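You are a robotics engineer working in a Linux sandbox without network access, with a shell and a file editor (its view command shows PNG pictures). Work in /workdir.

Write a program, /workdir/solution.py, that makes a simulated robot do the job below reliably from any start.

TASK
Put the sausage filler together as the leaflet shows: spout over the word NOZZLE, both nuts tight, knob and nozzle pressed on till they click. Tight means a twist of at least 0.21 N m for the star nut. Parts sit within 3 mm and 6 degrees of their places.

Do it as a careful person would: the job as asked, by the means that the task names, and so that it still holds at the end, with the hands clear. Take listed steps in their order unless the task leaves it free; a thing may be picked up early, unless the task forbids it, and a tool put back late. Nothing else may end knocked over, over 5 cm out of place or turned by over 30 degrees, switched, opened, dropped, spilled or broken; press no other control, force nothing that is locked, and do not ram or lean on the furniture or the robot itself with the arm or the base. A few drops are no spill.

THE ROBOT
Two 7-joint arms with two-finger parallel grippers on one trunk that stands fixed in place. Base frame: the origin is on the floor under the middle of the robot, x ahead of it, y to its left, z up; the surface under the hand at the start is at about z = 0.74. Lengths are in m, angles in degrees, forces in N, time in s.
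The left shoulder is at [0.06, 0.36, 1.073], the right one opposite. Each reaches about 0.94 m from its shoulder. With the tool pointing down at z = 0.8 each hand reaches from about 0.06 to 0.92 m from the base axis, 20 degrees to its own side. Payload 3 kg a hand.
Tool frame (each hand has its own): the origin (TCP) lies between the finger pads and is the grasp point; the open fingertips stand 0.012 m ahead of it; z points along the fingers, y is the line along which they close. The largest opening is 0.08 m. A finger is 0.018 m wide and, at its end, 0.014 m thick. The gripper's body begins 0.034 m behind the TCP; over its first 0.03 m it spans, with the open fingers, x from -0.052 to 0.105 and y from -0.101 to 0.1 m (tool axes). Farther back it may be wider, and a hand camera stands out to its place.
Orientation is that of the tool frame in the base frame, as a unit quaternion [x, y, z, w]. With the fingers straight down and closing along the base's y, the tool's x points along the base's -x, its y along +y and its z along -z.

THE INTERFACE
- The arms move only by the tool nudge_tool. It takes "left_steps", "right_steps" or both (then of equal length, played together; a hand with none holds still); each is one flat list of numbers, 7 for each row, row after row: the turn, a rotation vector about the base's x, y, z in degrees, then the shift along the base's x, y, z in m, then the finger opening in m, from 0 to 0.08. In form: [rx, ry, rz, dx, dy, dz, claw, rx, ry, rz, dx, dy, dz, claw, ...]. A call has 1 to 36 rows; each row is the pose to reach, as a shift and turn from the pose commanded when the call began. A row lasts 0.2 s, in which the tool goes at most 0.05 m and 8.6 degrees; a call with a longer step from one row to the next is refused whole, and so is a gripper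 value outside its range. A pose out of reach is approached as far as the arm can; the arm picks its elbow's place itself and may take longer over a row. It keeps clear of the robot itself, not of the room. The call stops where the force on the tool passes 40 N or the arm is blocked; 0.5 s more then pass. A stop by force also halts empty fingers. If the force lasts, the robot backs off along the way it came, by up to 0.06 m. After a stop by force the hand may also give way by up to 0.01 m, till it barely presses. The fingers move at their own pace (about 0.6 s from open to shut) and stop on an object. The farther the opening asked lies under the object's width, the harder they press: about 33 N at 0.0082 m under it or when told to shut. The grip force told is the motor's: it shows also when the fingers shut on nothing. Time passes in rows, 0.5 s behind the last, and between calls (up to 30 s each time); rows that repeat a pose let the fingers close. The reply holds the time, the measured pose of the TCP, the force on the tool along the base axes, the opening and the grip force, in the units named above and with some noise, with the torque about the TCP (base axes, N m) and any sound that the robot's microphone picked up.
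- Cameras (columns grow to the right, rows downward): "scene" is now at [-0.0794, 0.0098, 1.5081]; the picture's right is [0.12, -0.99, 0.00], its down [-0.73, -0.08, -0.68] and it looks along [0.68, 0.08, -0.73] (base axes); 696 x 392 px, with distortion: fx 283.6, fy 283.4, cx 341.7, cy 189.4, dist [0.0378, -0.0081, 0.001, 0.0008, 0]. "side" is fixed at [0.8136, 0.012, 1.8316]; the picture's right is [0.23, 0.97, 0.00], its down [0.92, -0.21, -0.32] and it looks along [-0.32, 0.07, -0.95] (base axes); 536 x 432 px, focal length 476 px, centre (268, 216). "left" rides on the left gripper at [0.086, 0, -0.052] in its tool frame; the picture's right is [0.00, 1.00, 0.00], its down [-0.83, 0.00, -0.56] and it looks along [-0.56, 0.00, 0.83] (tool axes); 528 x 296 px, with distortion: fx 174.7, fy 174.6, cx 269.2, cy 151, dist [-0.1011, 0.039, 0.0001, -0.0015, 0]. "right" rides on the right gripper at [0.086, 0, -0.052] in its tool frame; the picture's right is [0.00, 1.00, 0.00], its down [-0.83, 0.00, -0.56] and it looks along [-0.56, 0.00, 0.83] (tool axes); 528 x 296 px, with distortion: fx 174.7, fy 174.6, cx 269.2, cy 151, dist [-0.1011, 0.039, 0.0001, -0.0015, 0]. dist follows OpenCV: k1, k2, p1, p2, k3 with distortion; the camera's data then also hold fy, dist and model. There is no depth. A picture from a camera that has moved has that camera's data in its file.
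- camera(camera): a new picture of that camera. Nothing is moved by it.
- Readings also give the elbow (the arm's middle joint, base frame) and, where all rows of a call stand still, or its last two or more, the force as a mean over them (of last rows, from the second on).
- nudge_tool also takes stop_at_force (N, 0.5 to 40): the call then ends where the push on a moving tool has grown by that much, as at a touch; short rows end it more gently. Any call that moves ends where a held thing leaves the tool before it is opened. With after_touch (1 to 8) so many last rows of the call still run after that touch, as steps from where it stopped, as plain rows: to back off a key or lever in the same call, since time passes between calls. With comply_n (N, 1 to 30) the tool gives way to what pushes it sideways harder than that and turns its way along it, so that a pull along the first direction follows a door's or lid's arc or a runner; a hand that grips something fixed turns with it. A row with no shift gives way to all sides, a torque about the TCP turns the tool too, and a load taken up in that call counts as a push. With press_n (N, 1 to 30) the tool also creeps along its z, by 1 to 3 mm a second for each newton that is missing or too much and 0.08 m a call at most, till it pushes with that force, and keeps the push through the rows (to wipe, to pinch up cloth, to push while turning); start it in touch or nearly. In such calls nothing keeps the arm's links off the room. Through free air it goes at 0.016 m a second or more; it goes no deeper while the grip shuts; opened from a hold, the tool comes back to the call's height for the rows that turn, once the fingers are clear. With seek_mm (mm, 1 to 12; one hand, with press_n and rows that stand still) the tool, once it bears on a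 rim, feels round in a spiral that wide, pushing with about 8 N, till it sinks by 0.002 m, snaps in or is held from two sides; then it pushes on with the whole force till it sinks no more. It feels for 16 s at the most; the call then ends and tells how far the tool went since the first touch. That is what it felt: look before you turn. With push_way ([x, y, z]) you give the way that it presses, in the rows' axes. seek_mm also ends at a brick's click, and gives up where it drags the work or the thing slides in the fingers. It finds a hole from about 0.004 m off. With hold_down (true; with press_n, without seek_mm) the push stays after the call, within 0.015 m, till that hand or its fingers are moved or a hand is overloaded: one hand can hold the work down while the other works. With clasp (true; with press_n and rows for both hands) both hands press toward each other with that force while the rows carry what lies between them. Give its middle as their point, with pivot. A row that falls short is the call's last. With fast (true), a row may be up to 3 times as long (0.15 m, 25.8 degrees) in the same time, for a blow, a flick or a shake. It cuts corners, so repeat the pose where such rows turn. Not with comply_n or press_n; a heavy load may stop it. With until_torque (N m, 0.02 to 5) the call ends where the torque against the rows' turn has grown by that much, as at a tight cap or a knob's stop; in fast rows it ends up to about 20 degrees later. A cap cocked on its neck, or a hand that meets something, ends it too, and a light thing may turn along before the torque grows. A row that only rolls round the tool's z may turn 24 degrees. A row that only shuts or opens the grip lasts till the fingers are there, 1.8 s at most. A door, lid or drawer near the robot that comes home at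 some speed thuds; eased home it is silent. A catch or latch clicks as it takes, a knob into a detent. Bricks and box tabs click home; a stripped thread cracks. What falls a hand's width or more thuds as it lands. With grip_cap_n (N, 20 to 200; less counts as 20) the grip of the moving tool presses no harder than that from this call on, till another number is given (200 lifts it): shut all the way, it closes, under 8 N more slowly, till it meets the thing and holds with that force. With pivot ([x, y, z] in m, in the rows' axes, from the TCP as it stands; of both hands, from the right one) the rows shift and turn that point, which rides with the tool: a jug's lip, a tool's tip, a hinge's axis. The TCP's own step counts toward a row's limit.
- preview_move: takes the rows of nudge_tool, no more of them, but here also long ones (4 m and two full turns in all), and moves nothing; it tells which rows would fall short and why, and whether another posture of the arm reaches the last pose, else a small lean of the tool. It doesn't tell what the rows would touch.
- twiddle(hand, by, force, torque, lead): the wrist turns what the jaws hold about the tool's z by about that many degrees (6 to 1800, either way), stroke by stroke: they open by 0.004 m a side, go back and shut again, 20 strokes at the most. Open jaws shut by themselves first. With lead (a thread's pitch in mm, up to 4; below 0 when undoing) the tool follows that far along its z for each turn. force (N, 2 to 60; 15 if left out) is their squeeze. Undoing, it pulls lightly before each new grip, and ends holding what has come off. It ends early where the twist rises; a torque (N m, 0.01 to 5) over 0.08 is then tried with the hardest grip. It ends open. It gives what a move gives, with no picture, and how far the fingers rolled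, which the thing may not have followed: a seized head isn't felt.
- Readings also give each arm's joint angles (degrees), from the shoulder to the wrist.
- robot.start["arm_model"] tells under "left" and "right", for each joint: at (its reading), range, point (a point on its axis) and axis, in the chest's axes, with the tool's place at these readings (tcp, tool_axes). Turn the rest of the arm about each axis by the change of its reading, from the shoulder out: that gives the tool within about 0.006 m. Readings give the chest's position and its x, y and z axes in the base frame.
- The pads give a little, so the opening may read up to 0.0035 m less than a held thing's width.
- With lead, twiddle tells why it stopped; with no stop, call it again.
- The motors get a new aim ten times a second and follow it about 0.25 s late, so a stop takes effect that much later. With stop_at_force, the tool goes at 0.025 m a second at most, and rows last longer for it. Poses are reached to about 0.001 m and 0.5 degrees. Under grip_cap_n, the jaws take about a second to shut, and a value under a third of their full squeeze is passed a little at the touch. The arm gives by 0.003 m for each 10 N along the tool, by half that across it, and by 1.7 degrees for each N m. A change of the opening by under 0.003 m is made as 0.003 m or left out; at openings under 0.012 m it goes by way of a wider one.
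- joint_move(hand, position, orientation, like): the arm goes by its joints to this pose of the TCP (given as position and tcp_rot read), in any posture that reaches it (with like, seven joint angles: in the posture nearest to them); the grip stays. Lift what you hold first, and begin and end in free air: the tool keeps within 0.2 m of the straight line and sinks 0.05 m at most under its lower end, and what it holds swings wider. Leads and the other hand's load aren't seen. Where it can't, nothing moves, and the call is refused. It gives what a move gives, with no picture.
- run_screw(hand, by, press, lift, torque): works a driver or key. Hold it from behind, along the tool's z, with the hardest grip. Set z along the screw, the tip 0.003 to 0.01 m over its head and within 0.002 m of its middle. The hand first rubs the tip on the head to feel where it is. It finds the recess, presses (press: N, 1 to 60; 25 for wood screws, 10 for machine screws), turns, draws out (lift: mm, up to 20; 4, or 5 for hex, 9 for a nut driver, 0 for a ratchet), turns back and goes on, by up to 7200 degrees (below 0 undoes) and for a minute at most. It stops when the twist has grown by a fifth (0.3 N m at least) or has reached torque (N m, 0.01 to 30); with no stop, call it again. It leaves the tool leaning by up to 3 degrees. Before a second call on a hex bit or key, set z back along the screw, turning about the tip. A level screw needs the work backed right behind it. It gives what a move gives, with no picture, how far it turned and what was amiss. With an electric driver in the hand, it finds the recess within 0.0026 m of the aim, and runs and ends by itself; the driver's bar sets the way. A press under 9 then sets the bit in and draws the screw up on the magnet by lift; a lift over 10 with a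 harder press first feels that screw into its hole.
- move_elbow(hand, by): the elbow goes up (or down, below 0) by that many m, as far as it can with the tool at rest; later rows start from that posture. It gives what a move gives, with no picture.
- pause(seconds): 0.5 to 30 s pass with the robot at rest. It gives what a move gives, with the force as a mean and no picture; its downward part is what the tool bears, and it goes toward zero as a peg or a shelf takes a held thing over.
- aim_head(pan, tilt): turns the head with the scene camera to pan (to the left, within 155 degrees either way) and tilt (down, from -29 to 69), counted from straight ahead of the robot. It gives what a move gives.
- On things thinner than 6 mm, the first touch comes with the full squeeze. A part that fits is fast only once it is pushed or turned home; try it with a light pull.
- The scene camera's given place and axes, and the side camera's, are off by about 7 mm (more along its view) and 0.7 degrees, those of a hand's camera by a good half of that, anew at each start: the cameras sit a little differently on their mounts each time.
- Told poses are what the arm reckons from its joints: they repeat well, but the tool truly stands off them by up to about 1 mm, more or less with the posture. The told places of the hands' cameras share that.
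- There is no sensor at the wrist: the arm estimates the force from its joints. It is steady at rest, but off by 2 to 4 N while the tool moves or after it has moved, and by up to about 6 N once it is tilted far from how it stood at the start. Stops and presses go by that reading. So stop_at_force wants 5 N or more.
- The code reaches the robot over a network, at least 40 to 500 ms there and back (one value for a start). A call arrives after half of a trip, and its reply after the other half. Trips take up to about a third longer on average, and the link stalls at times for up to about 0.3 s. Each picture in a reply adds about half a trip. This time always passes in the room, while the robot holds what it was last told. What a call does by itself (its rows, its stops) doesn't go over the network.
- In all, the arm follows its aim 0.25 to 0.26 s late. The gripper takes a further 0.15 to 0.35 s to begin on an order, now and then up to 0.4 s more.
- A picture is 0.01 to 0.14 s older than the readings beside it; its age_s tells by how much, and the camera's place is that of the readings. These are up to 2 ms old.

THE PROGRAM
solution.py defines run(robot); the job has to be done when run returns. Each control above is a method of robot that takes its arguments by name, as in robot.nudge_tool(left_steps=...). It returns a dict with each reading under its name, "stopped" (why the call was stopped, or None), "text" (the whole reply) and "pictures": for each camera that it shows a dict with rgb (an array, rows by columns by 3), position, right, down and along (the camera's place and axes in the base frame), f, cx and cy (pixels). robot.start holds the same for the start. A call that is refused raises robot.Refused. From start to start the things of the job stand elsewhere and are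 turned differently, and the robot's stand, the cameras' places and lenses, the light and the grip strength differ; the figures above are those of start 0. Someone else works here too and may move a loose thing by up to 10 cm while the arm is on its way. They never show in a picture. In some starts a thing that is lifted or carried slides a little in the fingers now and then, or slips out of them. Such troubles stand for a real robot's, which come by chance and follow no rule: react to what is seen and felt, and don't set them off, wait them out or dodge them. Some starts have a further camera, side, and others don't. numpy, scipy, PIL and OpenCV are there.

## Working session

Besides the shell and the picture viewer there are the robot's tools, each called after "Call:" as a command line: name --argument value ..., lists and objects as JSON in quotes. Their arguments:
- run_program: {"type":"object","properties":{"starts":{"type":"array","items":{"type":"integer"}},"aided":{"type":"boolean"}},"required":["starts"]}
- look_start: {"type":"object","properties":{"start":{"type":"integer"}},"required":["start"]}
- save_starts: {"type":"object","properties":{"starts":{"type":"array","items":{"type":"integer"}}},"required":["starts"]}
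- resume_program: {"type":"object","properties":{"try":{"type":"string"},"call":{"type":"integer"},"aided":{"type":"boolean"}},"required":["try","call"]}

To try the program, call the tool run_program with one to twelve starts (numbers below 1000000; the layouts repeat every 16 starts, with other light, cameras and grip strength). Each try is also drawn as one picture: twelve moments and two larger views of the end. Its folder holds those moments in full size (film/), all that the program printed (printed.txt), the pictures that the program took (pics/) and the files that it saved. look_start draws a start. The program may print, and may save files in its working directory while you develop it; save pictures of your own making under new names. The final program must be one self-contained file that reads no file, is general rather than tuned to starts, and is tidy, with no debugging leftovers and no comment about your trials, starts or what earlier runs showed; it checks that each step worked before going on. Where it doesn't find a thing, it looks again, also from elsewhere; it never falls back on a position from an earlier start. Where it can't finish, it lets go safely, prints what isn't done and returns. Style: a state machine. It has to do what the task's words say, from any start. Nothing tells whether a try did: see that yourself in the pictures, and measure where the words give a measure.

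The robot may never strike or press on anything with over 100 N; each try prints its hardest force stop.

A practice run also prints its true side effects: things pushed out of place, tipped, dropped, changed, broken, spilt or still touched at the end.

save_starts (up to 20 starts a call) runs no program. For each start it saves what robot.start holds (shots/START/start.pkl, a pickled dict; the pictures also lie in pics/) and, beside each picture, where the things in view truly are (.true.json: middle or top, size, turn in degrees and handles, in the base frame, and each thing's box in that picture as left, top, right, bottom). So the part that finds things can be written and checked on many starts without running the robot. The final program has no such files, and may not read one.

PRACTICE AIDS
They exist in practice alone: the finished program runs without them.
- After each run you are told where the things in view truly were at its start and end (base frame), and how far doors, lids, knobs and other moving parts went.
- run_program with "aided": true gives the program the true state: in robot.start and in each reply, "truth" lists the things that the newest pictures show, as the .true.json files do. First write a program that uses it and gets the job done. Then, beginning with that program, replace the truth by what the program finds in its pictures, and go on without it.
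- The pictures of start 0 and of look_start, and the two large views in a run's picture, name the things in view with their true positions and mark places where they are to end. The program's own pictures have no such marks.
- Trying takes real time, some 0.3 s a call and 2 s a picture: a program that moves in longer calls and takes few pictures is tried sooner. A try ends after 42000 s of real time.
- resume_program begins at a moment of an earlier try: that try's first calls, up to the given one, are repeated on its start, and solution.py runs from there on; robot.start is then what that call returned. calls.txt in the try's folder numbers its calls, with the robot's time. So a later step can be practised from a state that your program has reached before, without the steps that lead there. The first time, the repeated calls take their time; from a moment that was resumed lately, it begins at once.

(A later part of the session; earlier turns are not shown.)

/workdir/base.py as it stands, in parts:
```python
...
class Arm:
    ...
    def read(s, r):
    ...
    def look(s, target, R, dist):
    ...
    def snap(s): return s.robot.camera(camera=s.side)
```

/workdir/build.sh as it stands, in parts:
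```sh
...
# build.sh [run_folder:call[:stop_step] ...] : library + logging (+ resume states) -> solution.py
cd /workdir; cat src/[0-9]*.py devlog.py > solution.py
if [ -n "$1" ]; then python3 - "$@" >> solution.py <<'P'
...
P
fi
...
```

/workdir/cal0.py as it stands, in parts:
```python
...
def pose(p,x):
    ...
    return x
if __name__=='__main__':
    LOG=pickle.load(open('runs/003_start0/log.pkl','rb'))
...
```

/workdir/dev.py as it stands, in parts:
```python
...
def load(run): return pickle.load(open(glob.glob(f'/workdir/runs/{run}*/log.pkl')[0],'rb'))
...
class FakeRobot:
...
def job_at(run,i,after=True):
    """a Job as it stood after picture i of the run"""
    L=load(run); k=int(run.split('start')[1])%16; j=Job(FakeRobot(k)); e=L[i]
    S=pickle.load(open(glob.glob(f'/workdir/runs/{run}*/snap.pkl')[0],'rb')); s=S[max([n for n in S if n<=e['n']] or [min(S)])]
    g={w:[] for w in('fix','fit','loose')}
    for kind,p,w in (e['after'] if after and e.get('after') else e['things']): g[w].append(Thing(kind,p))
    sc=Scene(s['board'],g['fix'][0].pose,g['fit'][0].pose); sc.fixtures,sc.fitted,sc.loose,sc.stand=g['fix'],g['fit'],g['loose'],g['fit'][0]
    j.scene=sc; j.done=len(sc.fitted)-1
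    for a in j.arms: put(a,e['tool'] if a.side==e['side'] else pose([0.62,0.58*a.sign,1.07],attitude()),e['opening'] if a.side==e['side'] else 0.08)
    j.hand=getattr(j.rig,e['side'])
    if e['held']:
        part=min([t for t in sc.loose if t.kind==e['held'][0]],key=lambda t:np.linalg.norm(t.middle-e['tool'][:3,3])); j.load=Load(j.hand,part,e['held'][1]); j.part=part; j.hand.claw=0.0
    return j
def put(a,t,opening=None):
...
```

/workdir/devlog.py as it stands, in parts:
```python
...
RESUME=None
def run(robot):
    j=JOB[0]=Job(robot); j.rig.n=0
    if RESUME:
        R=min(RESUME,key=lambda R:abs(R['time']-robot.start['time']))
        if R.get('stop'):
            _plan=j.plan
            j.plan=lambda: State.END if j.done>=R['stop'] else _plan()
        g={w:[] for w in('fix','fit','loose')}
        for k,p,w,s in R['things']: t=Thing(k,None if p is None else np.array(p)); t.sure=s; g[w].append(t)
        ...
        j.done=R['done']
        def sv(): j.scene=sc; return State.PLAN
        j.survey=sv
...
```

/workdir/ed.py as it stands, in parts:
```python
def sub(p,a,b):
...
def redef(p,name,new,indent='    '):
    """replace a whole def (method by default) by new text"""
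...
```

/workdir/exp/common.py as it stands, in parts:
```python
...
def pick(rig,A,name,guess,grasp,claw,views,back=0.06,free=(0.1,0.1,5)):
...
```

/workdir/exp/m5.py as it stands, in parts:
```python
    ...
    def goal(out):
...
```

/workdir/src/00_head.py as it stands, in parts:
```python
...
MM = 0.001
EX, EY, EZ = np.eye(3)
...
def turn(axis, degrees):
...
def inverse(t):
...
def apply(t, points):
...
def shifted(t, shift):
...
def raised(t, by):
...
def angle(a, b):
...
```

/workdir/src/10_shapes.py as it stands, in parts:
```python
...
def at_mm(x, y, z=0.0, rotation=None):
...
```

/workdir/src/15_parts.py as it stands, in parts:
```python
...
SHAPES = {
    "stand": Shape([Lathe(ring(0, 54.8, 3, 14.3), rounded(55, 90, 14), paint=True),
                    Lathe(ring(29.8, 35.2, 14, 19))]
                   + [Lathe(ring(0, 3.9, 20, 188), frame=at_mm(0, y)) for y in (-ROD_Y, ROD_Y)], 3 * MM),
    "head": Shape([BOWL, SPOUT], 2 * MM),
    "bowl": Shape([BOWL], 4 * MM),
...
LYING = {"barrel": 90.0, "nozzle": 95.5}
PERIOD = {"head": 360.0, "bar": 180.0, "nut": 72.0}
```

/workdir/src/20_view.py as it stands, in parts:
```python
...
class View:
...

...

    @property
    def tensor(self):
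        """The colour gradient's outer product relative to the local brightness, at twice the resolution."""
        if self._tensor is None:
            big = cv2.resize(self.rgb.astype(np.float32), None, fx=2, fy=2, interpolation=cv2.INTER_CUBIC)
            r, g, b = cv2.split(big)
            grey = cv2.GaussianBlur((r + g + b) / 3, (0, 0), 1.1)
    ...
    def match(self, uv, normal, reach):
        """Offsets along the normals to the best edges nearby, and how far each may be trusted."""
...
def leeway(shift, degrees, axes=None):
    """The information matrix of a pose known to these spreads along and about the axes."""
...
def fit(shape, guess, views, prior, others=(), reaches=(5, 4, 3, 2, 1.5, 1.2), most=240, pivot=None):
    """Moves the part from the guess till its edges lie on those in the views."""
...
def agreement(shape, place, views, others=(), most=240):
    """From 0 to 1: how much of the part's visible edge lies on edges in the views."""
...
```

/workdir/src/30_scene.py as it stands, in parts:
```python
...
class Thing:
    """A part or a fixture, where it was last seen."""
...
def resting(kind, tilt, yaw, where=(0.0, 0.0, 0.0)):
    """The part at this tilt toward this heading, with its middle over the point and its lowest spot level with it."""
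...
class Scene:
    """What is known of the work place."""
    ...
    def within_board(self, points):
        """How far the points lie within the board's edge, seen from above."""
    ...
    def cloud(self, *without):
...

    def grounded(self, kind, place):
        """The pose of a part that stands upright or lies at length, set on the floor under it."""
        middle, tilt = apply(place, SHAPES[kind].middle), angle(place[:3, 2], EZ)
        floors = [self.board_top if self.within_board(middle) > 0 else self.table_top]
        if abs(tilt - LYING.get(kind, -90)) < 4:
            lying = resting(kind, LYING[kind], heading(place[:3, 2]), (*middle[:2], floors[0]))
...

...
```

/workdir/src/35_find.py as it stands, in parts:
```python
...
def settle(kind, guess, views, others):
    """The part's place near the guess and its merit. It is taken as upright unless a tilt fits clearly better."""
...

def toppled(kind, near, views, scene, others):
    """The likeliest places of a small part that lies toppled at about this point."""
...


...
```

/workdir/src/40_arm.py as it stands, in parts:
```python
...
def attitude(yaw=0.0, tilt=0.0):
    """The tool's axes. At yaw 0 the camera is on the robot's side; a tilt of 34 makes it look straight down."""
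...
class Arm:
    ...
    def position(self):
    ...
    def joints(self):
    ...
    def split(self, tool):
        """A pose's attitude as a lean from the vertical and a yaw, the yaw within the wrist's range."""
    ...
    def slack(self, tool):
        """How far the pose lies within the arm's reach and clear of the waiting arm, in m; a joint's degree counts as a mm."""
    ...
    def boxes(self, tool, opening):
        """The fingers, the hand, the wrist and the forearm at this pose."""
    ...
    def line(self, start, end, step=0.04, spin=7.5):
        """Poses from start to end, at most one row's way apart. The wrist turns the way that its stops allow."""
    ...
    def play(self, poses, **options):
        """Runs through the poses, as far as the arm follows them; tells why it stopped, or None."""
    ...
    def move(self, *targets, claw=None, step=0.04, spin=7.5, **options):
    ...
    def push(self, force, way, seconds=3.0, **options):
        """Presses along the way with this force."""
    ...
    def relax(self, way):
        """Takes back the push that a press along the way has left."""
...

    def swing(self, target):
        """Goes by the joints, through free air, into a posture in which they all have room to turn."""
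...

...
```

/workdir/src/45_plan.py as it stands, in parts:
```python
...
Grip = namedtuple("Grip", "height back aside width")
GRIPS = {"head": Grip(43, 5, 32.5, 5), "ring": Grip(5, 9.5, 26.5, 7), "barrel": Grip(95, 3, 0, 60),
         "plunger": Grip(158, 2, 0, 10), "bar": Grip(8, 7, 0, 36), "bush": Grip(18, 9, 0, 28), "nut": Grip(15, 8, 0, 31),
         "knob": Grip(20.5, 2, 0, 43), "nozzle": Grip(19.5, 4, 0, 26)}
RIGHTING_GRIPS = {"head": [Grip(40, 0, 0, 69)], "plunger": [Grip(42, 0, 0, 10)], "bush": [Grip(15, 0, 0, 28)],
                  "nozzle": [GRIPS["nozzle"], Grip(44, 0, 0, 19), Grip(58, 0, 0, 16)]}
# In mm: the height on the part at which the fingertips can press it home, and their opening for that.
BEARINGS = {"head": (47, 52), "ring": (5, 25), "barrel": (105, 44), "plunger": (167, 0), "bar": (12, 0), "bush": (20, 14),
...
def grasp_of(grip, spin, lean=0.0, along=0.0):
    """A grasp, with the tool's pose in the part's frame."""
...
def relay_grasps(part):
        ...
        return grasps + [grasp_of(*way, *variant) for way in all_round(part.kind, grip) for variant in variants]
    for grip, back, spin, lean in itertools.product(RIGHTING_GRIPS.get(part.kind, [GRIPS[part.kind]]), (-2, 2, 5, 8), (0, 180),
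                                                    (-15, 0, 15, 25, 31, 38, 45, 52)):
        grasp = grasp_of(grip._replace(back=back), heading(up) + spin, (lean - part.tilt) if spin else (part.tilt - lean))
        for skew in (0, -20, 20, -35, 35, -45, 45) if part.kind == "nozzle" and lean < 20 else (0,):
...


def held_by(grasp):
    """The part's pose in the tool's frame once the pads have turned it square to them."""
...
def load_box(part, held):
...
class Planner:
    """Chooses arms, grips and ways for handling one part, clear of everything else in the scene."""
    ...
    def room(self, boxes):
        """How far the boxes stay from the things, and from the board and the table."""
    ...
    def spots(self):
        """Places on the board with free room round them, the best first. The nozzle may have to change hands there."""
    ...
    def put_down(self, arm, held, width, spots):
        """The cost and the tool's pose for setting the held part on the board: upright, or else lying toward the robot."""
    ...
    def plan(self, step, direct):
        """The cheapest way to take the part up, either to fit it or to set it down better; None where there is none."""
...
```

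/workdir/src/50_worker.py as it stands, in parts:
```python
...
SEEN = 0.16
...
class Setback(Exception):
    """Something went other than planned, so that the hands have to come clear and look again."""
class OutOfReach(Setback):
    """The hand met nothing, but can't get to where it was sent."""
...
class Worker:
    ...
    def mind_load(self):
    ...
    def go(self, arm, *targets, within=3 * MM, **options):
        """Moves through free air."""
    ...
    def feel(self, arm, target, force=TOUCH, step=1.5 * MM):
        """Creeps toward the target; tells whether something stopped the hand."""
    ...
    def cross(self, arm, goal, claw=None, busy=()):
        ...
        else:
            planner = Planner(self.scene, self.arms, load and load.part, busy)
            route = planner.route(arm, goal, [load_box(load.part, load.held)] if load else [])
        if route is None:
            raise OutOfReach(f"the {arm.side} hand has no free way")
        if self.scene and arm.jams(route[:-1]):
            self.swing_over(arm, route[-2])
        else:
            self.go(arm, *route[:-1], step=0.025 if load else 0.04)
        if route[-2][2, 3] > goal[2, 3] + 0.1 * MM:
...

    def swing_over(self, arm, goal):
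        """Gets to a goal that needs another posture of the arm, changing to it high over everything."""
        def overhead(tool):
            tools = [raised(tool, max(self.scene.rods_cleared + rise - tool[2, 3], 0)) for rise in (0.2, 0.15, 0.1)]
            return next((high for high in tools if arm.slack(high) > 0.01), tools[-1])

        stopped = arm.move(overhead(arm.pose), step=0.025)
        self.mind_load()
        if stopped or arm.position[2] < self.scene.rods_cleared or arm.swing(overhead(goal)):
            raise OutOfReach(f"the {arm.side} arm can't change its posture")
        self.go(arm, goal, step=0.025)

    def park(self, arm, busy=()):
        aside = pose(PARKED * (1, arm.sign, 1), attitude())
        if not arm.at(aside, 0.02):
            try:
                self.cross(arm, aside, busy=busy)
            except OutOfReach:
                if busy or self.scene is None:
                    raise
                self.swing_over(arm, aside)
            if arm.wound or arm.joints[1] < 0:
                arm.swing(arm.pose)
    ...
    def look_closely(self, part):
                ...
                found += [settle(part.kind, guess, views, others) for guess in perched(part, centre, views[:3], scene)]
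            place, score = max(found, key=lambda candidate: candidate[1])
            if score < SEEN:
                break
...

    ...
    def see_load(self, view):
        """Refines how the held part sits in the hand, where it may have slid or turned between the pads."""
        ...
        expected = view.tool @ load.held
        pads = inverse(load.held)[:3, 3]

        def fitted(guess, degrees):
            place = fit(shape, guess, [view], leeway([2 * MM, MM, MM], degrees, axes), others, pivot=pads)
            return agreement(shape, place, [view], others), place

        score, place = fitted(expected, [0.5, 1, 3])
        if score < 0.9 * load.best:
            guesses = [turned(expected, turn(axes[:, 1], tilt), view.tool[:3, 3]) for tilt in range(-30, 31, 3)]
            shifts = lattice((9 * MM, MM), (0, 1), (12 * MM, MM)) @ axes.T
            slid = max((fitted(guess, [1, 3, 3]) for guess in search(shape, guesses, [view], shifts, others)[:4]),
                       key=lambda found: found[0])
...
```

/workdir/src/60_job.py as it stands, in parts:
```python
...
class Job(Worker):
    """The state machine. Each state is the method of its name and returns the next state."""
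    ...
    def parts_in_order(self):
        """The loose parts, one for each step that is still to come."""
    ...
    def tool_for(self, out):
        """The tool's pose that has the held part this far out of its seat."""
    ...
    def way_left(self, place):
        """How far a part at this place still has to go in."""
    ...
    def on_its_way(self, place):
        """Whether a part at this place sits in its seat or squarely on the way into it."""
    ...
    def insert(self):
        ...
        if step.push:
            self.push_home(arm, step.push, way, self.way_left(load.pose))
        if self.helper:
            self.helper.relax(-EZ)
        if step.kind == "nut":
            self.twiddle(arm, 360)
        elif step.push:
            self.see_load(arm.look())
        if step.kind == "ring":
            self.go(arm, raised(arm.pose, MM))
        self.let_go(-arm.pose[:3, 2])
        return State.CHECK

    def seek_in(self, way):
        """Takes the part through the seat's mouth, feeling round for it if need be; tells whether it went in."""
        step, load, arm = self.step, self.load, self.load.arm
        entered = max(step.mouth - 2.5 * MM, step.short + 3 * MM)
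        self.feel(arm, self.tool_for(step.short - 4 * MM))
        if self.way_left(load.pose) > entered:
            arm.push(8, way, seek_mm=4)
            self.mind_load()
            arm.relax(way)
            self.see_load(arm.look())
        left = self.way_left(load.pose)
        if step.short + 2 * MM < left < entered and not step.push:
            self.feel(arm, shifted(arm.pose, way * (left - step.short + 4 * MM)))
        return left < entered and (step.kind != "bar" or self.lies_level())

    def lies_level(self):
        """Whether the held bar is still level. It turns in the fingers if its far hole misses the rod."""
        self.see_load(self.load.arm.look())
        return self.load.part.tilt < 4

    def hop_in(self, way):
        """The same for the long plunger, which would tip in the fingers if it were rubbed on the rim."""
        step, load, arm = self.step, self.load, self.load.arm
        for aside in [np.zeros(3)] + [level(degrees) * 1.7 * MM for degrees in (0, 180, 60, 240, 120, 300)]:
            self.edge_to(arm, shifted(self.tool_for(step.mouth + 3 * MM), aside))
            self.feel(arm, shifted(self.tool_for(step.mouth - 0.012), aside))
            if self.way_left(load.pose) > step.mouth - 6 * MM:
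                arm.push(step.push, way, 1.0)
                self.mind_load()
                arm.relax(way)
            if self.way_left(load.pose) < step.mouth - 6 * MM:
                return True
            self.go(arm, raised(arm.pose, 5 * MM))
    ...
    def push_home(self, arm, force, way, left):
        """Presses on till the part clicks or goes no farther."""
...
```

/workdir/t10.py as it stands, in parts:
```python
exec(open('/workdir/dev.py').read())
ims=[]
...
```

```bash
cd /workdir && cp -r src tmp/src_032b 2>/dev/null; cat > /tmp/e1.py <<'EOF'
from ed import *
# 1. held small parts
sub('50','''        pads = inverse(load.held)[:3, 3]

        def fitted(guess, degrees):
            place = fit(shape, guess, [view], leeway([2 * MM, MM, MM], degrees, axes), others, pivot=pads)
            return agreement(shape, place, [view], others), place

        score, place = fitted(expected, [0.5, 1, 3])
''','''        pads = inverse(load.held)[:3, 3]

        def fitted(guess, across, degrees):
            place = fit(shape, guess, [view], leeway([across, MM, MM], degrees, axes), others, pivot=pads)
            return agreement(shape, place, [view], others), place

        # One view hardly tells how far off a small part is, so that one is taken to stay where the pads took it.
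        score, place = fitted(expected, (0.15 if shape.radius < 0.022 else 2) * MM, [0.5, 1, 3])
''')
sub('50','''max((fitted(guess, [1, 3, 3]) for''','''max((fitted(guess, 2 * MM, [1, 3, 3]) for''')
# 4. upside down
sub('15','''PERIOD = {''','''# In mm: the height at which a small part is widest.
WAIST = {"bush": 15, "nut": 15, "knob": 20.5}
PERIOD = {''')
sub('30','''    def grounded(self, kind, place):
        """The pose of a part that stands upright or lies at length, set on the floor under it."""
        middle, tilt = apply(place, SHAPES[kind].middle), angle(place[:3, 2], EZ)
        floors = [self.board_top if self.within_board(middle) > 0 else self.table_top]
''','''    def floor(self, point):
        return self.board_top if self.within_board(point) > 0 else self.table_top

    def footing(self, kind, place):
        """How likely a part is to rest at this height: on the floor, up on something else, or hardly down in the floor."""
        over = apply(place, SHAPES[kind].cloud)[:, 2].min() - self.floor(apply(place, SHAPES[kind].middle))
        return 0.6 if over < -5 * MM else 0.85 if over > 5 * MM else 1.0

    def grounded(self, kind, place):
        """The pose of a part that stands upright or lies at length, set on the floor under it."""
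        middle, tilt = apply(place, SHAPES[kind].middle), angle(place[:3, 2], EZ)
        floors = [self.floor(middle)]
''')
sub('35','''def toppled(kind''','''def either_way_up(kind, found, views, scene, others):
    """The place and merit found, or those the other way up. From above, a small part looks much the same both ways."""
    place = found[0]
    if kind not in WAIST or abs(place[2, 2]) < 0.85:
        return found
    flipped = settle(kind, place @ at_mm(0, 0, 2 * WAIST[kind], turn(EX, 180)), views, others)
    return max(found, flipped, key=lambda way: way[1] * scene.footing(kind, way[0]))


def toppled(kind''')
sub('50','''            place, score = max(found, key=lambda candidate: candidate[1])
            if score < SEEN:''','''            place, score = either_way_up(part.kind, max(found, key=lambda candidate: candidate[1]), views, scene, others)
            if score < SEEN:''')
# 5. inverted grasps
sub('45','''    for grip, back, spin, lean in itertools.product(RIGHTING_GRIPS.get(part.kind, [GRIPS[part.kind]]), (-2, 2, 5, 8), (0, 180),
                                                    (-15, 0, 15, 25, 31, 38, 45, 52)):
''','''    grips = RIGHTING_GRIPS.get(part.kind, [GRIPS[part.kind]])
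    if part.tilt > 160:
        spins = (0, 180) if part.kind == "head" else range(-90, 270, 36)
        return [grasp_of(grip._replace(back=back), spin, 180 + lean)._replace(cost=back / 2)
                for grip, back, spin, lean in itertools.product(grips, (7, 10, 13), spins, (-35, -25, -15, 15, 25, 35))]
    for grip, back, spin, lean in itertools.product(grips, (-2, 2, 5, 8), (0, 180), (-15, 0, 15, 25, 31, 38, 45, 52)):
''')
EOF
python3 /tmp/e1.py && cat > t48.py <<'EOF'
exec(open('/workdir/dev.py').read())
import time
def snapjob(run,call=None):
    k=int(run.split('start')[1])%16; j=Job(FakeRobot(k))
    S=pickle.load(open(glob.glob(f'/workdir/runs/{run}*/snap.pkl')[0],'rb')); s=S[call or max(S)]
    g={w:[] for w in('fix','fit','loose')}
    for kind,p,w,su in s['things']: g[w].append(Thing(kind,p))
    sc=Scene(s['board'],g['fix'][0].pose,g['fit'][0].pose); sc.fixtures,sc.fitted,sc.loose,sc.stand=g['fix'],g['fit'],g['loose'],g['fit'][0]
    j.scene=sc; j.done=s['done']
    for a in j.arms: put(a,pose([0.62,0.58*a.sign,1.07],attitude()),0.08)
    return j
if __name__=='__main__':
  print({k:round(SHAPES[k].radius,4) for k in ('bush','nut','knob','ring')})
  j=snapjob('032_start50'); sc=j.scene
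  part=j.parts_in_order()[0]
  for kind in ('bush','nut','knob','head'):
    if kind!='bush':
        sc.loose.remove(part); part=Thing(kind,resting(kind,180,40,(0.497,0.108+0.1*(kind=='head'),sc.board_top))); sc.loose.append(part)
    t=time.time(); P=Planner(sc,j.arms,part); c=P.plan(None,False)
    if not c: print(kind,'none',time.time()-t); continue
    tool=part.pose@c.grasp.pose; cost,down=P.put_down(c.arm,held_by(c.grasp),c.grasp.width,P.spots())
    print(kind,round(part.tilt),c.arm.side,'cost',round(c.cost,1),'lean',round(angle(tool[:3,2],-EZ)),'tcp over floor',round((tool[2,3]-sc.board_top)*1e3,1),'floor gap',round(P.room(c.arm.boxes(tool,0.04))[1]*1e3,1),'down lean',round(angle(down[:3,2],-EZ)),'tilt',round(angle((down@held_by(c.grasp))[:3,2],EZ)),round(time.time()-t),'s')
EOF
export OMP_NUM_THREADS=1; ./build.sh; python3 t48.py
```

```text
{'bush': np.float64(0.0222), 'nut': np.float64(0.025), 'knob': np.float64(0.0345), 'ring': np.float64(0.0425)}
bush 179 left cost 30.0 lean 26 tcp over floor 15.8 floor gap 0.9 down lean 60 tilt 95 11 s
nut 180 left cost 28.1 lean 25 tcp over floor 16.1 floor gap 1.4 down lean 60 tilt 95 34 s
knob 180 left cost 25.9 lean 25 tcp over floor 15.8 floor gap 1.2 down lean 60 tilt 95 31 s
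head none 0.4665946960449219
```

```bash
cd /workdir && cat > /tmp/e2.py <<'EOF'
from ed import *
sub('50','shape.radius < 0.022 else','shape.radius < 0.03 else')
sub('45','''    grips = RIGHTING_GRIPS.get(part.kind, [GRIPS[part.kind]])
    if part.tilt > 160:
        spins = (0, 180) if part.kind == "head" else range(-90, 270, 36)
''','''    grips = RIGHTING_GRIPS.get(part.kind, [GRIPS[part.kind]])
    if part.tilt > 160:
        grips, spins = ([HEAD_BY_FOOT], (0, 180)) if part.kind == "head" else (grips, range(-90, 270, 36))
''')
sub('45','''# In mm: the height on the part at which the fingertips''','''HEAD_BY_FOOT = Grip(15, 0, 0, 56)
# In mm: the height on the part at which the fingertips''')
redef('60','seek_in','''
    def seek_in(self, way):
        """Takes the part through the seat's mouth, feeling round for it if need be; tells whether it went in."""
        step, load, arm = self.step, self.load, self.load.arm
        entered = max(step.mouth - 2.5 * MM, step.short + 3 * MM)
        self.feel(arm, self.tool_for(step.short - 4 * MM))
        if self.way_left(load.pose) > entered:
            self.feel_round(way)
            if step.kind != "nozzle" and load.part.tilt > 12:
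                return False
        left = self.way_left(load.pose)
        if step.kind == "bush" and 6 * MM < left < entered:
            self.centre_bush(way)
        elif step.short + 2 * MM < left < entered and not step.push:
            self.feel(arm, shifted(arm.pose, way * (left - step.short + 4 * MM)))
        return left < entered and (step.kind != "bar" or self.lies_level())

    def feel_round(self, way):
        arm = self.load.arm
        arm.push(8, way, seek_mm=4)
        self.mind_load()
        arm.relax(way)
        self.see_load(arm.look())

    def centre_bush(self, way):
        """Takes the bush from the rod's tip into the bar's hole, drawing the rod upright if it leans."""
        load, arm = self.load, self.load.arm
        for out in (max(self.way_left(load.pose) - 0.015, 13 * MM), 13 * MM, -4 * MM):
            self.feel(arm, self.tool_for(out), 12)
        if self.way_left(load.pose) > 6 * MM:
            self.feel_round(way)
''')
sub('60','''        elif step.push:
            self.see_load(arm.look())
''','''        elif step.push:
            self.see_load(arm.look())
            if self.rig.clicks == self.clicks and self.way_left(load.pose) > step.mouth / 2 and not self.on_its_way(load.pose):
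                raise Setback(f"the {step.kind} has turned in the fingers")
''')
redef('50','swing_over','''
    def swing_over(self, arm, goal):
        """Gets to a goal that needs another posture of the arm, changing to it high over everything."""
        def overhead(tool):
            tools = [raised(tool, max(self.scene.rods_cleared + rise - tool[2, 3], 0)) for rise in (0.2, 0.15, 0.1)]
            return next((high for high in tools if arm.slack(high) > 0.01), tools[-1])

        planner = Planner(self.scene, self.arms, self.load and self.load.part)
        for _ in range(6):
            stopped = arm.move(overhead(arm.pose), step=0.025)
            self.mind_load()
            near = np.hypot(*(planner.cloud - arm.position)[:, :2].T) < 0.3
            if not stopped and arm.position[2] > planner.cloud[near, 2].max(initial=self.scene.board_top + 0.05) + 0.06:
                low = arm.position[2] < self.scene.rods_cleared + 0.09
                if not (low and arm.swing(overhead(arm.pose)) or arm.swing(overhead(goal))):
                    return self.go(arm, goal, step=0.025)
                break
            aside = arm.line(arm.pose, shifted(arm.pose, EY * arm.sign * 0.08), 0.02)
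            if stopped or min(min(planner.room(arm.boxes(tool, arm.opening))) for tool in aside) < 5 * MM or arm.play(aside, stop_at_force=15):
                break
        raise OutOfReach(f"the {arm.side} arm can't change its posture")
''')
sub('50','''            planner = Planner(self.scene, self.arms, load and load.part, busy)
            route = planner.route(arm, goal, [load_box(load.part, load.held)] if load else [])
''','''            planner = Planner(self.scene, self.arms, load and load.part, busy)
            carried = [load_box(load.part, load.held)] if load else []
            if arm.twisted and angle(goal[:3, 2], arm.pose[:3, 2]) > 20 < angle(goal[:3, 2], -EZ):
                route = planner.route(arm, pose(arm.position + EZ * 0.03, attitude(arm.split(arm.pose)[1])), carried)
                if route:
                    self.go(arm, *route[:-1], step=0.025)
            route = planner.route(arm, goal, carried)
''')
sub('40','''    def swing(self, target):''','''    @property
    def twisted(self):
        """Whether the hand leans so far aside that its wrist might flip over on the straight way to another lean."""
        return abs(self.joints[4]) > 60 and self.joints[5] < 35 and angle(self.pose[:3, 2], -EZ) > 15

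    def swing(self, target):''')
EOF
python3 /tmp/e2.py; export OMP_NUM_THREADS=1; ./build.sh; python3 t48.py | tail -1
python3 - <<'EOF'
import glob,re,numpy as np
# how often is the wrist twisted at the end of a pick, and what came of it
for f in sorted(glob.glob('/workdir/runs/03[012]_start*')):
    J={}
    for l in open(f+'/joints.txt'):
        m=re.match(r'(\d+) ([lr]) \[([^\]]*)\] \[([^\]]*)\]',l)
        if m: J[int(m.group(1))]=[int(x) for x in m.group(4).split()]
    L=open(f+'/log.txt').read().split('\n'); last=None; pick=''
    for i,l in enumerate(L):
        m=re.match(r'#(\d+) t',l)
        if m: last=int(m.group(1))
        if l.startswith('== PICK'): pick=l
        if re.match('== (AIM|SET_DOWN)',l) and last in J and abs(J[last][4])>55 and J[last][5]<40:
            nx=[J[k] for k in range(last+1,last+12) if k in J][:1]
            print(f[14:],l[3:24],pick.split()[-2],J[last],nx)
EOF
```

```text
head 180 left cost 25.1 lean 25 tcp over floor 38.3 floor gap 23.7 down lean 60 tilt 95 11 s
030_start21 SET_DOWN step7 nut lean15 [8, 21, 26, 141, -59, 19, 88] [[8, 29, 42, 129, -60, 64, -26]]
030_start21 AIM step9 nozzle lean31 [61, 36, -4, 112, -63, 28, 115] [[52, 24, -4, 126, -60, 23, 105]]
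030_start21 AIM step9 nozzle lean21 [44, 20, -14, 139, -68, 6, 99] [[38, 7, -2, 143, -10, 24, 44]]
030_start21 AIM step9 nozzle lean30 [60, 31, -15, 123, -68, 16, 112] [[45, 29, 1, 119, -37, 25, 84]]
030_start24 SET_DOWN step1 ring lean31 [42, 32, 7, 117, -74, 28, 113] [[21, -14, -3, 152, 0, 41, -11]]
030_start25 AIM step9 nozzle lean30 [10, 20, 18, 140, 86, 16, -132] [[108, 37, -54, 140, 52, 7, 13]]
030_start26 AIM step9 nozzle lean30 [55, 23, -13, 133, 142, 7, -139] [[125, 60, -64, 121, 58, 30, 28]]
031_start37 AIM step9 nozzle lean34 [71, 34, -17, 118, -62, 21, 114] [[62, 25, -15, 126, -56, 18, 102]]
031_start38 AIM step9 nozzle lean31 [40, 47, 6, 93, -58, 28, 90] [[24, 22, -6, 133, -74, 6, 91]]
032_start41 AIM step9 nozzle lean30 [10, 23, 18, 138, 91, 15, -138] [[44, 32, 14, 117, 117, -32, -70]]
032_start42 AIM step9 nozzle lean30 [58, 25, -16, 132, 142, 10, -140] [[124, 58, -63, 121, 58, 29, 28]]
```

```bash
cd /workdir && for f in runs/03[12]_start*/log.txt; do awk '/== INSERT step5/{p=1;next} /== (CHECK|AIM|RECOVER)/{p=0} p' $f | grep -vE 'camera|load' | sed -E 's/#[0-9]+ t[0-9]+ nud [lr] //; s/stopped in row [0-9]+ \([a-z]+ hand\)://; s/ w0\.[0-9]+//; s/stop_at_force/s/' | sed -n '2,9p' | grep -vE '^s=10' | cut -c1-62 | tr '\n' '|' | sed -E 's/ +/ /g; s/p\[ ?[-0-9.]+ +[-0-9.]+ +/[/g' | cut -c1-230; echo; done | head -24
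```

```text
s=7.0 [950.1] F[1.0, -0.5, -0.6] |s=7.0 [940.9] F[1.8, 0.7, 0.0] TOUCH| left 0.5 [0.3 0. ]| left 0.5 [0.3 0. ]|press_n=22.0 [940.8] F[-4.0, 2.8, 21.7] | [940.7] F[1.4, 0.3, 0.3] | [940.6] F[0.7, 0.6, -0.2] |


s=7.0 [950.9] F[0.8, 0.4, -0.8] |s=7.0 [941.8] F[1.0, 1.0, 1.4] TOUCH| left 0.6 [ 0.4 -0. ]| left 0.6 [ 0.4 -0. ]|press_n=22.0 [941.4] F[-1.7, -0.8, 21.0] | [941.4] F[0.1, 0.5, 5.3] | [941.5] F[0.4, 0.3, 1.0] |s=12 [984.5] F[0.6, 

s=7.0 [951.5] F[0.5, -0.4, 0.6] |s=7.0 [949.5] F[1.0, -1.0, -0.6] TOUCH| left 7.5 [-0.6 -0.1]| left 7.5 [-0.6 -0.1]|press_n=22.0 [941.5] F[-2.5, 2.0, 20.1] |press_n=22.0 [941.1] F[-2.6, 1.0, 22.0] | [941.2] F[2.9, -1.4, 1.2] | [94

s=7.0 [950.8] F[0.6, -1.5, -0.8] |s=7.0 [941.7] F[-0.2, -1.5, 1.1] TOUCH| left -0.0 [-0.3 -0.4]| left -0.0 [-0.3 -0.4]|press_n=22.0 [941.8] F[-3.6, 2.0, 20.1] | [941.8] F[0.0, -0.1, 4.3] | [941.6] F[-0.4, -0.1, 0.4] |

s=7.0 [951.4] F[0.7, 0.8, 1.6] |s=7.0 [949.7] F[-0.6, 2.2, -1.4] TOUCH| left 8.2 [ 0.5 -0. ]| left 8.2 [ 0.5 -0. ]|press_n=22.0 [940.1] F[-2.2, -0.3, 19.8] |press_n=22.0 [940.1] F[-2.8, -0.6, 20.8] | [940.1] F[0.9, 2.2, 6.5] |

s=7.0 [950.6] F[0.4, -2.0, -1.1] |s=7.0 [941.2] F[1.7, -0.8, 0.2] TOUCH| left 0.6 [-0.1 -0.3]| left 0.6 [-0.1 -0.3]|press_n=22.0 [940.4] F[-4.4, 4.9, 21.9] |press_n=22.0 [940.4] F[-4.4, 5.0, 22.1] | [940.5] F[3.7, -0.1, 2.0] |

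s=7.0 [950.6] F[-0.4, 1.0, 1.2] |s=7.0 [941. ] F[-0.8, 1.9, 2.8] TOUCH| left 0.6 [-0.2 0.4]| left 0.6 [-0.2 0.4]|press_n=22.0 [940.4] F[-4.9, -1.8, 19.8] | [940.4] F[-2.6, -0.3, 5.6] | [940.4] F[-1.0, 0.0, 0.2] |s=12 [982.8] F[0.7

s=7.0 [950.8] F[0.4, 1.1, 1.9] |s=7.0 [950.5] F[0.5, 2.4, 1.4] TOUCH| left 9.1 [-0.3 -0.2]| left 9.1 [-0.3 -0.2]|press_n=22.0 [940.4] F[-3.6, -0.3, 18.6] |press_n=22.0 [940.3] F[-4.2, 0.6, 20.6] | [940.4] F[-0.8, 2.3, 4.6] | [939.

s=7.0 [952.5] F[0.6, 0.8, 1.5] |s=7.0 [942.1] F[-0.7, 0.1, 1.9] TOUCH| left -0.5 [0.8 0.4]| left -0.5 [0.8 0.4]|press_n=22.0 [940.5] F[-2.6, -1.9, 21.4] |press_n=22.0 [940.5] F[-2.3, -1.7, 21.4] | [940.6] F[1.0, 0.0, 2.5] | [940.6

s=7.0 [950.9] F[-1.0, -0.7, -1.0] |s=7.0 [941.4] F[-1.1, -0.7, 1.0] TOUCH| left 0.5 [0.5 0.1]| left 0.5 [0.5 0.1]|press_n=22.0 [940.1] F[-4.8, 0.1, 20.7] |press_n=22.0 [940. ] F[-5.7, 0.5, 22.7] | [940.2] F[0.5, -2.7, 2.7] |

s=7.0 [951.5] F[-0.2, 0.0, -1.1] |s=7.0 [941.7] F[-0.6, 0.7, 0.0] TOUCH| left -0.5 [0.1 0.7]| left -0.5 [0.1 0.7]|press_n=22.0 [940.5] F[-5.3, -2.3, 20.9] |press_n=22.0 [940.5] F[-5.3, -2.6, 21.1] | [940.5] F[-0.7, 0.4, 4.9] | [94

s=7.0 [1000.7] F[-1.5, 2.4, 0.2] TOUCH| left 59.3 [-0.3 0.1]|press_n=8.0 seek_mm=4 [993.6] F[-1.9, 1.2, 2.0] | [993.6] F[-2.0, 1.5, 1.1] | left 53.4 [ 2.4 -3.1]| left 53.4 [ 2.4 -3.1]|press_n=22.0 [948.6] F[-1.8, 2.0, 1.6] |
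```

```bash
cd /workdir && cat > /tmp/e3.py <<'EOF'
from ed import *
redef('60','centre_bush','')
redef('60','seek_in','''
    def seek_in(self, way):
        """Takes the part through the seat's mouth, feeling round for it if need be; tells whether it went in."""
        step, load, arm = self.step, self.load, self.load.arm
        entered = max(step.mouth - 2.5 * MM, step.short + 3 * MM)
        self.feel(arm, self.tool_for(step.short - 4 * MM))
        if self.way_left(load.pose) > entered:
            self.feel_round(way)
            if step.kind != "nozzle" and load.part.tilt > 12:
                return False
            if step.kind == "bush" and self.way_left(load.pose) < entered:
                # Back in line with the bar's hole, which also draws a leaning rod upright.
                for out in (max(self.way_left(load.pose) - 0.015, 13 * MM), 13 * MM):
                    self.feel(arm, self.tool_for(out), 12)
        left = self.way_left(load.pose)
        if step.short + 2 * MM < left < entered and not step.push:
            self.feel(arm, shifted(arm.pose, way * (left - step.short + 4 * MM)))
        return left < entered and (step.kind != "bar" or self.lies_level())
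''')
sub('60','''            self.push_home(arm, step.push, way, self.way_left(load.pose))
        if self.helper:
''','''            self.push_home(arm, step.push, way, self.way_left(load.pose))
        if step.kind == "bush" and 6 * MM < self.way_left(load.pose) < 14 * MM:
            self.feel_round(way)
            self.push_home(arm, step.push, way, self.way_left(load.pose))
        if self.helper:
''')
EOF
python3 /tmp/e3.py; sed -n '/    def insert/,/    def lies_level/p' src/60_job.py; grep -n "== PLAN step9" runs/032_start41/log.txt;  grep -n "== PLAN step9" runs/032_start42/log.txt
./build.sh 032_start50:318:6 032_start51:264:6 032_start41:650 && echo built
```

```text
    def insert(self):
        step, load, arm = self.step, self.load, self.load.arm
        way = -self.scene.seat(step)[:3, 2]
        self.edge_to(arm, self.tool_for(step.clear + 3 * MM))
        if step.clear > step.mouth:
            self.feel(arm, self.tool_for(step.mouth + 3 * MM), step=3 * MM)
        self.offered, self.felt, self.thread = True, NEVER, THREAD
        load.part.failed = []
        if not (self.hop_in(way) if step.kind == "plunger" else self.seek_in(way)):
            self.go(arm, shifted(arm.pose, -way * (step.clear + 0.015 - self.way_left(load.pose))), step=5 * MM)
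            self.offered = False
            return State.AIM
        if step.push:
            self.push_home(arm, step.push, way, self.way_left(load.pose))
        if step.kind == "bush" and 6 * MM < self.way_left(load.pose) < 14 * MM:
            self.feel_round(way)
            self.push_home(arm, step.push, way, self.way_left(load.pose))
        if self.helper:
            self.helper.relax(-EZ)
        if step.kind == "nut":
            self.twiddle(arm, 360)
        elif step.push:
            self.see_load(arm.look())
            if self.rig.clicks == self.clicks and self.way_left(load.pose) > step.mouth / 2 and not self.on_its_way(load.pose):
                raise Setback(f"the {step.kind} has turned in the fingers")
        if step.kind == "ring":
            self.go(arm, raised(arm.pose, MM))
        self.let_go(-arm.pose[:3, 2])
        return State.CHECK

    def seek_in(self, way):
        """Takes the part through the seat's mouth, feeling round for it if need be; tells whether it went in."""
        step, load, arm = self.step, self.load, self.load.arm
        entered = max(step.mouth - 2.5 * MM, step.short + 3 * MM)
        self.feel(arm, self.tool_for(step.short - 4 * MM))
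        if self.way_left(load.pose) > entered:
            self.feel_round(way)
            if step.kind != "nozzle" and load.part.tilt > 12:
                return False
            if step.kind == "bush" and self.way_left(load.pose) < entered:
                # Back in line with the bar's hole, which also draws a leaning rod upright.
                for out in (max(self.way_left(load.pose) - 0.015, 13 * MM), 13 * MM):
                    self.feel(arm, self.tool_for(out), 12)
        left = self.way_left(load.pose)
        if step.short + 2 * MM < left < entered and not step.push:
            self.feel(arm, shifted(arm.pose, way * (left - step.short + 4 * MM)))
        return left < entered and (step.kind != "bar" or self.lies_level())

    def feel_round(self, way):
        arm = self.load.arm
        arm.push(8, way, seek_mm=4)
        self.mind_load()
        arm.relax(way)
        self.see_load(arm.look())

    def lies_level(self):
929:== PLAN step9 after call 650
866:== PLAN step9 after call 598
built
```

Call:
resume_program --try "032_start50" --call 318

```text
start 50: the program crashed; ended at 685 s after 0 calls; force stops 0; side effects: none; picture: runs/033_start50/film.png
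truly, at the start (base frame, m): outlet head middle [0.499, 0.15, 0.775], turned -90.0 degrees; sealing ring middle [0.345, 0.15, 0.762], turned -90.0 degrees; filler barrel middle [0.438, 0.346, 0.804], turned 50.0 degrees; plunger middle [0.349, 0.297, 0.835], turned -80.0 degrees; cross bar middle [0.52, -0.35, 0.772], turned -90.0 degrees; guide bush middle [0.611, -0.383, 0.754], turned -89.0 degrees; star nut middle [0.349, -0.212, 0.763], turned 14.0 degrees; star nut middle [0.412, -0.386, 0.763], turned -6.0 degrees; plunger knob middle [0.533, -0.235, 0.767], turned 145.0 degrees; filling nozzle middle [0.438, -0.251, 0.763], turned -70.0 degrees; leaflet middle [0.737, -0.108, 0.873], turned -95.0 degrees; filler stand middle [0.495, -0.07, 0.846], turned -90.0 degrees; grey chopping board middle [0.435, -0.07, 0.753], turned -90.0 degrees
truly, at the end (base frame, m): outlet head middle [0.485, -0.07, 0.791], turned -91.0 degrees; sealing ring middle [0.496, -0.07, 0.804], turned -121.0 degrees; filler barrel middle [0.496, -0.07, 0.859], turned 25.0 degrees; plunger middle [0.497, -0.07, 0.891], turned -107.0 degrees; cross bar middle [0.496, -0.07, 0.918], turned -90.0 degrees; guide bush middle [0.488, 0.116, 0.762], turned 104.0 degrees; star nut middle [0.349, -0.212, 0.763], turned 14.0 degrees; star nut middle [0.412, -0.386, 0.763], turned -6.0 degrees; plunger knob middle [0.533, -0.235, 0.767], turned 145.0 degrees; filling nozzle middle [0.436, -0.252, 0.762], turned -140.0 degrees; filler stand middle [0.495, -0.07, 0.846], turned -90.0 degrees; grey chopping board middle [0.435, -0.07, 0.753], turned -90.0 degrees; leaflet middle [0.737, -0.108, 0.873], turned -95.0 degrees
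Traceback (most recent call last):
  File "solution.py", line 2818, in run
    j=JOB[0]=Job(robot); j.rig.n=0
             ~~~^^^^^^^
  File "solution.py", line 2081, in __init__
    super().__init__(robot)
    ~~~~~~~~~~~~~~~~^^^^^^^
  File "solution.py", line 1727, in __init__
    self.rig = Rig(robot)
               ~~~^^^^^^^
  File "solution.py", line 1303, in __init__
    self.left, self.right = Arm(self, "left"), Arm(self, "right")
                            ~~~^^^^^^^^^^^^^^
  File "solution.py", line 1130, in __init__
    ahead = (rig.readings["pictures"][side]["position"][2] - usual[2, 3]) / usual[2, 2]
             ~~~~~~~~~~~~~~~~~~~~~~~~^^^^^^
KeyError: 'left'
```

Call:
resume_program --try "032_start41" --call 650

```text
start 41: the program crashed; ended at 1512 s after 0 calls; force stops 0; side effects: none; picture: runs/034_start41/film.png
truly, at the start (base frame, m): outlet head middle [0.549, 0.2, 0.775], turned -90.0 degrees; sealing ring middle [0.395, 0.2, 0.762], turned -90.0 degrees; filler barrel middle [0.58, 0.4, 0.804], turned -52.0 degrees; plunger middle [0.546, 0.301, 0.835], turned -127.0 degrees; cross bar middle [0.57, -0.3, 0.772], turned -90.0 degrees; guide bush middle [0.382, 0.105, 0.762], turned -173.0 degrees; star nut middle [0.441, -0.3, 0.763], turned -56.0 degrees; star nut middle [0.522, -0.427, 0.763], turned -158.0 degrees; plunger knob middle [0.352, -0.165, 0.767], turned 3.0 degrees; filling nozzle middle [0.487, -0.158, 0.763], turned -106.0 degrees; leaflet middle [0.799, -0.012, 0.873], turned -100.0 degrees; filler stand middle [0.545, -0.02, 0.846], turned -90.0 degrees; grey chopping board middle [0.485, -0.02, 0.753], turned -90.0 degrees
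truly, at the end (base frame, m): outlet head middle [0.535, -0.02, 0.791], turned -91.0 degrees; sealing ring middle [0.547, -0.02, 0.804], turned -136.0 degrees; filler barrel middle [0.546, -0.019, 0.859], turned -130.0 degrees; plunger middle [0.546, -0.019, 0.89], turned -160.0 degrees; cross bar middle [0.545, -0.019, 0.918], turned -90.0 degrees; guide bush middle [0.546, -0.019, 0.924], turned -168.0 degrees; star nut middle [0.545, 0.036, 0.935], turned -24.0 degrees; star nut middle [0.545, -0.076, 0.935], turned -164.0 degrees; plunger knob middle [0.546, -0.019, 0.975], turned -25.0 degrees; filling nozzle middle [0.484, -0.157, 0.763], turned -176.0 degrees; filler stand middle [0.545, -0.02, 0.846], turned -90.0 degrees; grey chopping board middle [0.485, -0.02, 0.753], turned -90.0 degrees; leaflet middle [0.799, -0.012, 0.873], turned -100.0 degrees; pepper pot middle [0.455, -0.705, 0.773], turned -90.0 degrees; red checked napkin middle [0.647, -0.824, 0.76], its own corners [[0.701, -0.755, 0.741], [0.749, -0.84, 0.741], [0.529, -0.915, 0.746], [0.511, -0.839, 0.741]], 27% lying open; salt pot middle [0.455, -0.785, 0.773], turned -90.0 degrees
Traceback (most recent call last):
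  File "solution.py", line 2818, in run
    j=JOB[0]=Job(robot); j.rig.n=0
             ~~~^^^^^^^
  File "solution.py", line 2081, in __init__
    super().__init__(robot)
    ~~~~~~~~~~~~~~~~^^^^^^^
  File "solution.py", line 1727, in __init__
    self.rig = Rig(robot)
               ~~~^^^^^^^
  File "solution.py", line 1303, in __init__
    self.left, self.right = Arm(self, "left"), Arm(self, "right")
                                               ~~~^^^^^^^^^^^^^^^
  File "solution.py", line 1130, in __init__
    ahead = (rig.readings["pictures"][side]["position"][2] - usual[2, 3]) / usual[2, 2]
             ~~~~~~~~~~~~~~~~~~~~~~~~^^^^^^
KeyError: 'right'
```

```bash
cd /workdir && python3 - <<'EOF'
from ed import *
sub('devlog.py','''def run(robot):
    j=JOB[0]=Job(robot)''','''def run(robot):
    if RESUME:
        robot.start['pictures']={s:robot.camera(camera=s)['pictures'][s] for s in ('left','right')}
    j=JOB[0]=Job(robot)''')
EOF
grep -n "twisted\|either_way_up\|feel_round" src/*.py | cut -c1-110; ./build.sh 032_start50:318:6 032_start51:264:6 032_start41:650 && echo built
```

```text
src/35_find.py:156:def either_way_up(kind, found, views, scene, others):
src/40_arm.py:179:    def twisted(self):
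src/50_worker.py:102:            if arm.twisted and angle(goal[:3, 2], arm.pose[:3, 2]) > 20 < angle(goal[:3, 
src/50_worker.py:265:            place, score = either_way_up(part.kind, max(found, key=lambda candidate: cand
src/60_job.py:370:            self.feel_round(way)
src/60_job.py:391:            self.feel_round(way)
src/60_job.py:403:    def feel_round(self, way):
built
```

Call:
resume_program --try "032_start50" --call 318

```text
start 50: the program ran to its end; ended at 1277 s after 269 calls; force stops 0; side effects: none; picture: runs/035_start50/film.png
truly, at the start (base frame, m): outlet head middle [0.499, 0.15, 0.775], turned -90.0 degrees; sealing ring middle [0.345, 0.15, 0.762], turned -90.0 degrees; filler barrel middle [0.438, 0.346, 0.804], turned 50.0 degrees; plunger middle [0.349, 0.297, 0.835], turned -80.0 degrees; cross bar middle [0.52, -0.35, 0.772], turned -90.0 degrees; guide bush middle [0.611, -0.383, 0.754], turned -89.0 degrees; star nut middle [0.349, -0.212, 0.763], turned 14.0 degrees; star nut middle [0.412, -0.386, 0.763], turned -6.0 degrees; plunger knob middle [0.533, -0.235, 0.767], turned 145.0 degrees; filling nozzle middle [0.438, -0.251, 0.763], turned -70.0 degrees; leaflet middle [0.737, -0.108, 0.873], turned -95.0 degrees; filler stand middle [0.495, -0.07, 0.846], turned -90.0 degrees; grey chopping board middle [0.435, -0.07, 0.753], turned -90.0 degrees
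truly, at the end (base frame, m): outlet head middle [0.484, -0.07, 0.791], turned -91.0 degrees; filler barrel middle [0.495, -0.071, 0.859], turned 24.0 degrees; plunger middle [0.495, -0.072, 0.891], turned -107.0 degrees; cross bar middle [0.495, -0.07, 0.918], turned -90.0 degrees; guide bush middle [0.59, -0.035, 0.762], turned -8.0 degrees; star nut middle [0.349, -0.212, 0.763], turned 14.0 degrees; star nut middle [0.412, -0.386, 0.763], turned -6.0 degrees; plunger knob middle [0.533, -0.235, 0.767], turned 145.0 degrees; filling nozzle middle [0.436, -0.252, 0.762], turned -140.0 degrees; pepper pot middle [0.405, -0.755, 0.773], turned -90.0 degrees; red checked napkin middle [0.597, -0.874, 0.76], its own corners [[0.651, -0.805, 0.741], [0.699, -0.89, 0.741], [0.478, -0.965, 0.746], [0.46, -0.889, 0.741]], 27% lying open; salt pot middle [0.405, -0.835, 0.773], turned -90.0 degrees
set_down: the bush slipped out of the fingers
insert: the bush has turned in the fingers
aim: the bush slipped out of the fingers
Not done: guide bush, right star nut, left star nut, knob, nozzle.
```

Call:
resume_program --try "032_start41" --call 650

```text
start 41: the program ran to its end; ended at 1655 s after 70 calls; force stops 0; side effects: none; picture: runs/036_start41/film.png
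truly, at the start (base frame, m): outlet head middle [0.549, 0.2, 0.775], turned -90.0 degrees; sealing ring middle [0.395, 0.2, 0.762], turned -90.0 degrees; filler barrel middle [0.58, 0.4, 0.804], turned -52.0 degrees; plunger middle [0.546, 0.301, 0.835], turned -127.0 degrees; cross bar middle [0.57, -0.3, 0.772], turned -90.0 degrees; guide bush middle [0.382, 0.105, 0.762], turned -173.0 degrees; star nut middle [0.441, -0.3, 0.763], turned -56.0 degrees; star nut middle [0.522, -0.427, 0.763], turned -158.0 degrees; plunger knob middle [0.352, -0.165, 0.767], turned 3.0 degrees; filling nozzle middle [0.487, -0.158, 0.763], turned -106.0 degrees; leaflet middle [0.799, -0.012, 0.873], turned -100.0 degrees; filler stand middle [0.545, -0.02, 0.846], turned -90.0 degrees; grey chopping board middle [0.485, -0.02, 0.753], turned -90.0 degrees
truly, at the end (base frame, m): outlet head middle [0.536, -0.02, 0.791], turned -91.0 degrees; filler barrel middle [0.547, -0.02, 0.859], turned -130.0 degrees; plunger middle [0.547, -0.019, 0.89], turned -160.0 degrees; cross bar middle [0.547, -0.019, 0.918], turned -90.0 degrees; guide bush middle [0.547, -0.02, 0.924], turned -170.0 degrees; star nut middle [0.546, 0.036, 0.935], turned -24.0 degrees; star nut middle [0.547, -0.076, 0.935], turned -164.0 degrees; plunger knob middle [0.547, -0.02, 0.975], turned -25.0 degrees; filling nozzle middle [0.464, -0.019, 0.785], turned 89.0 degrees; pepper pot middle [0.455, -0.705, 0.773], turned -90.0 degrees; red checked napkin middle [0.647, -0.824, 0.76], its own corners [[0.701, -0.755, 0.741], [0.749, -0.84, 0.741], [0.529, -0.915, 0.746], [0.511, -0.839, 0.741]], 27% lying open; salt pot middle [0.455, -0.785, 0.773], turned -90.0 degrees
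The sausage filler is put together.
```

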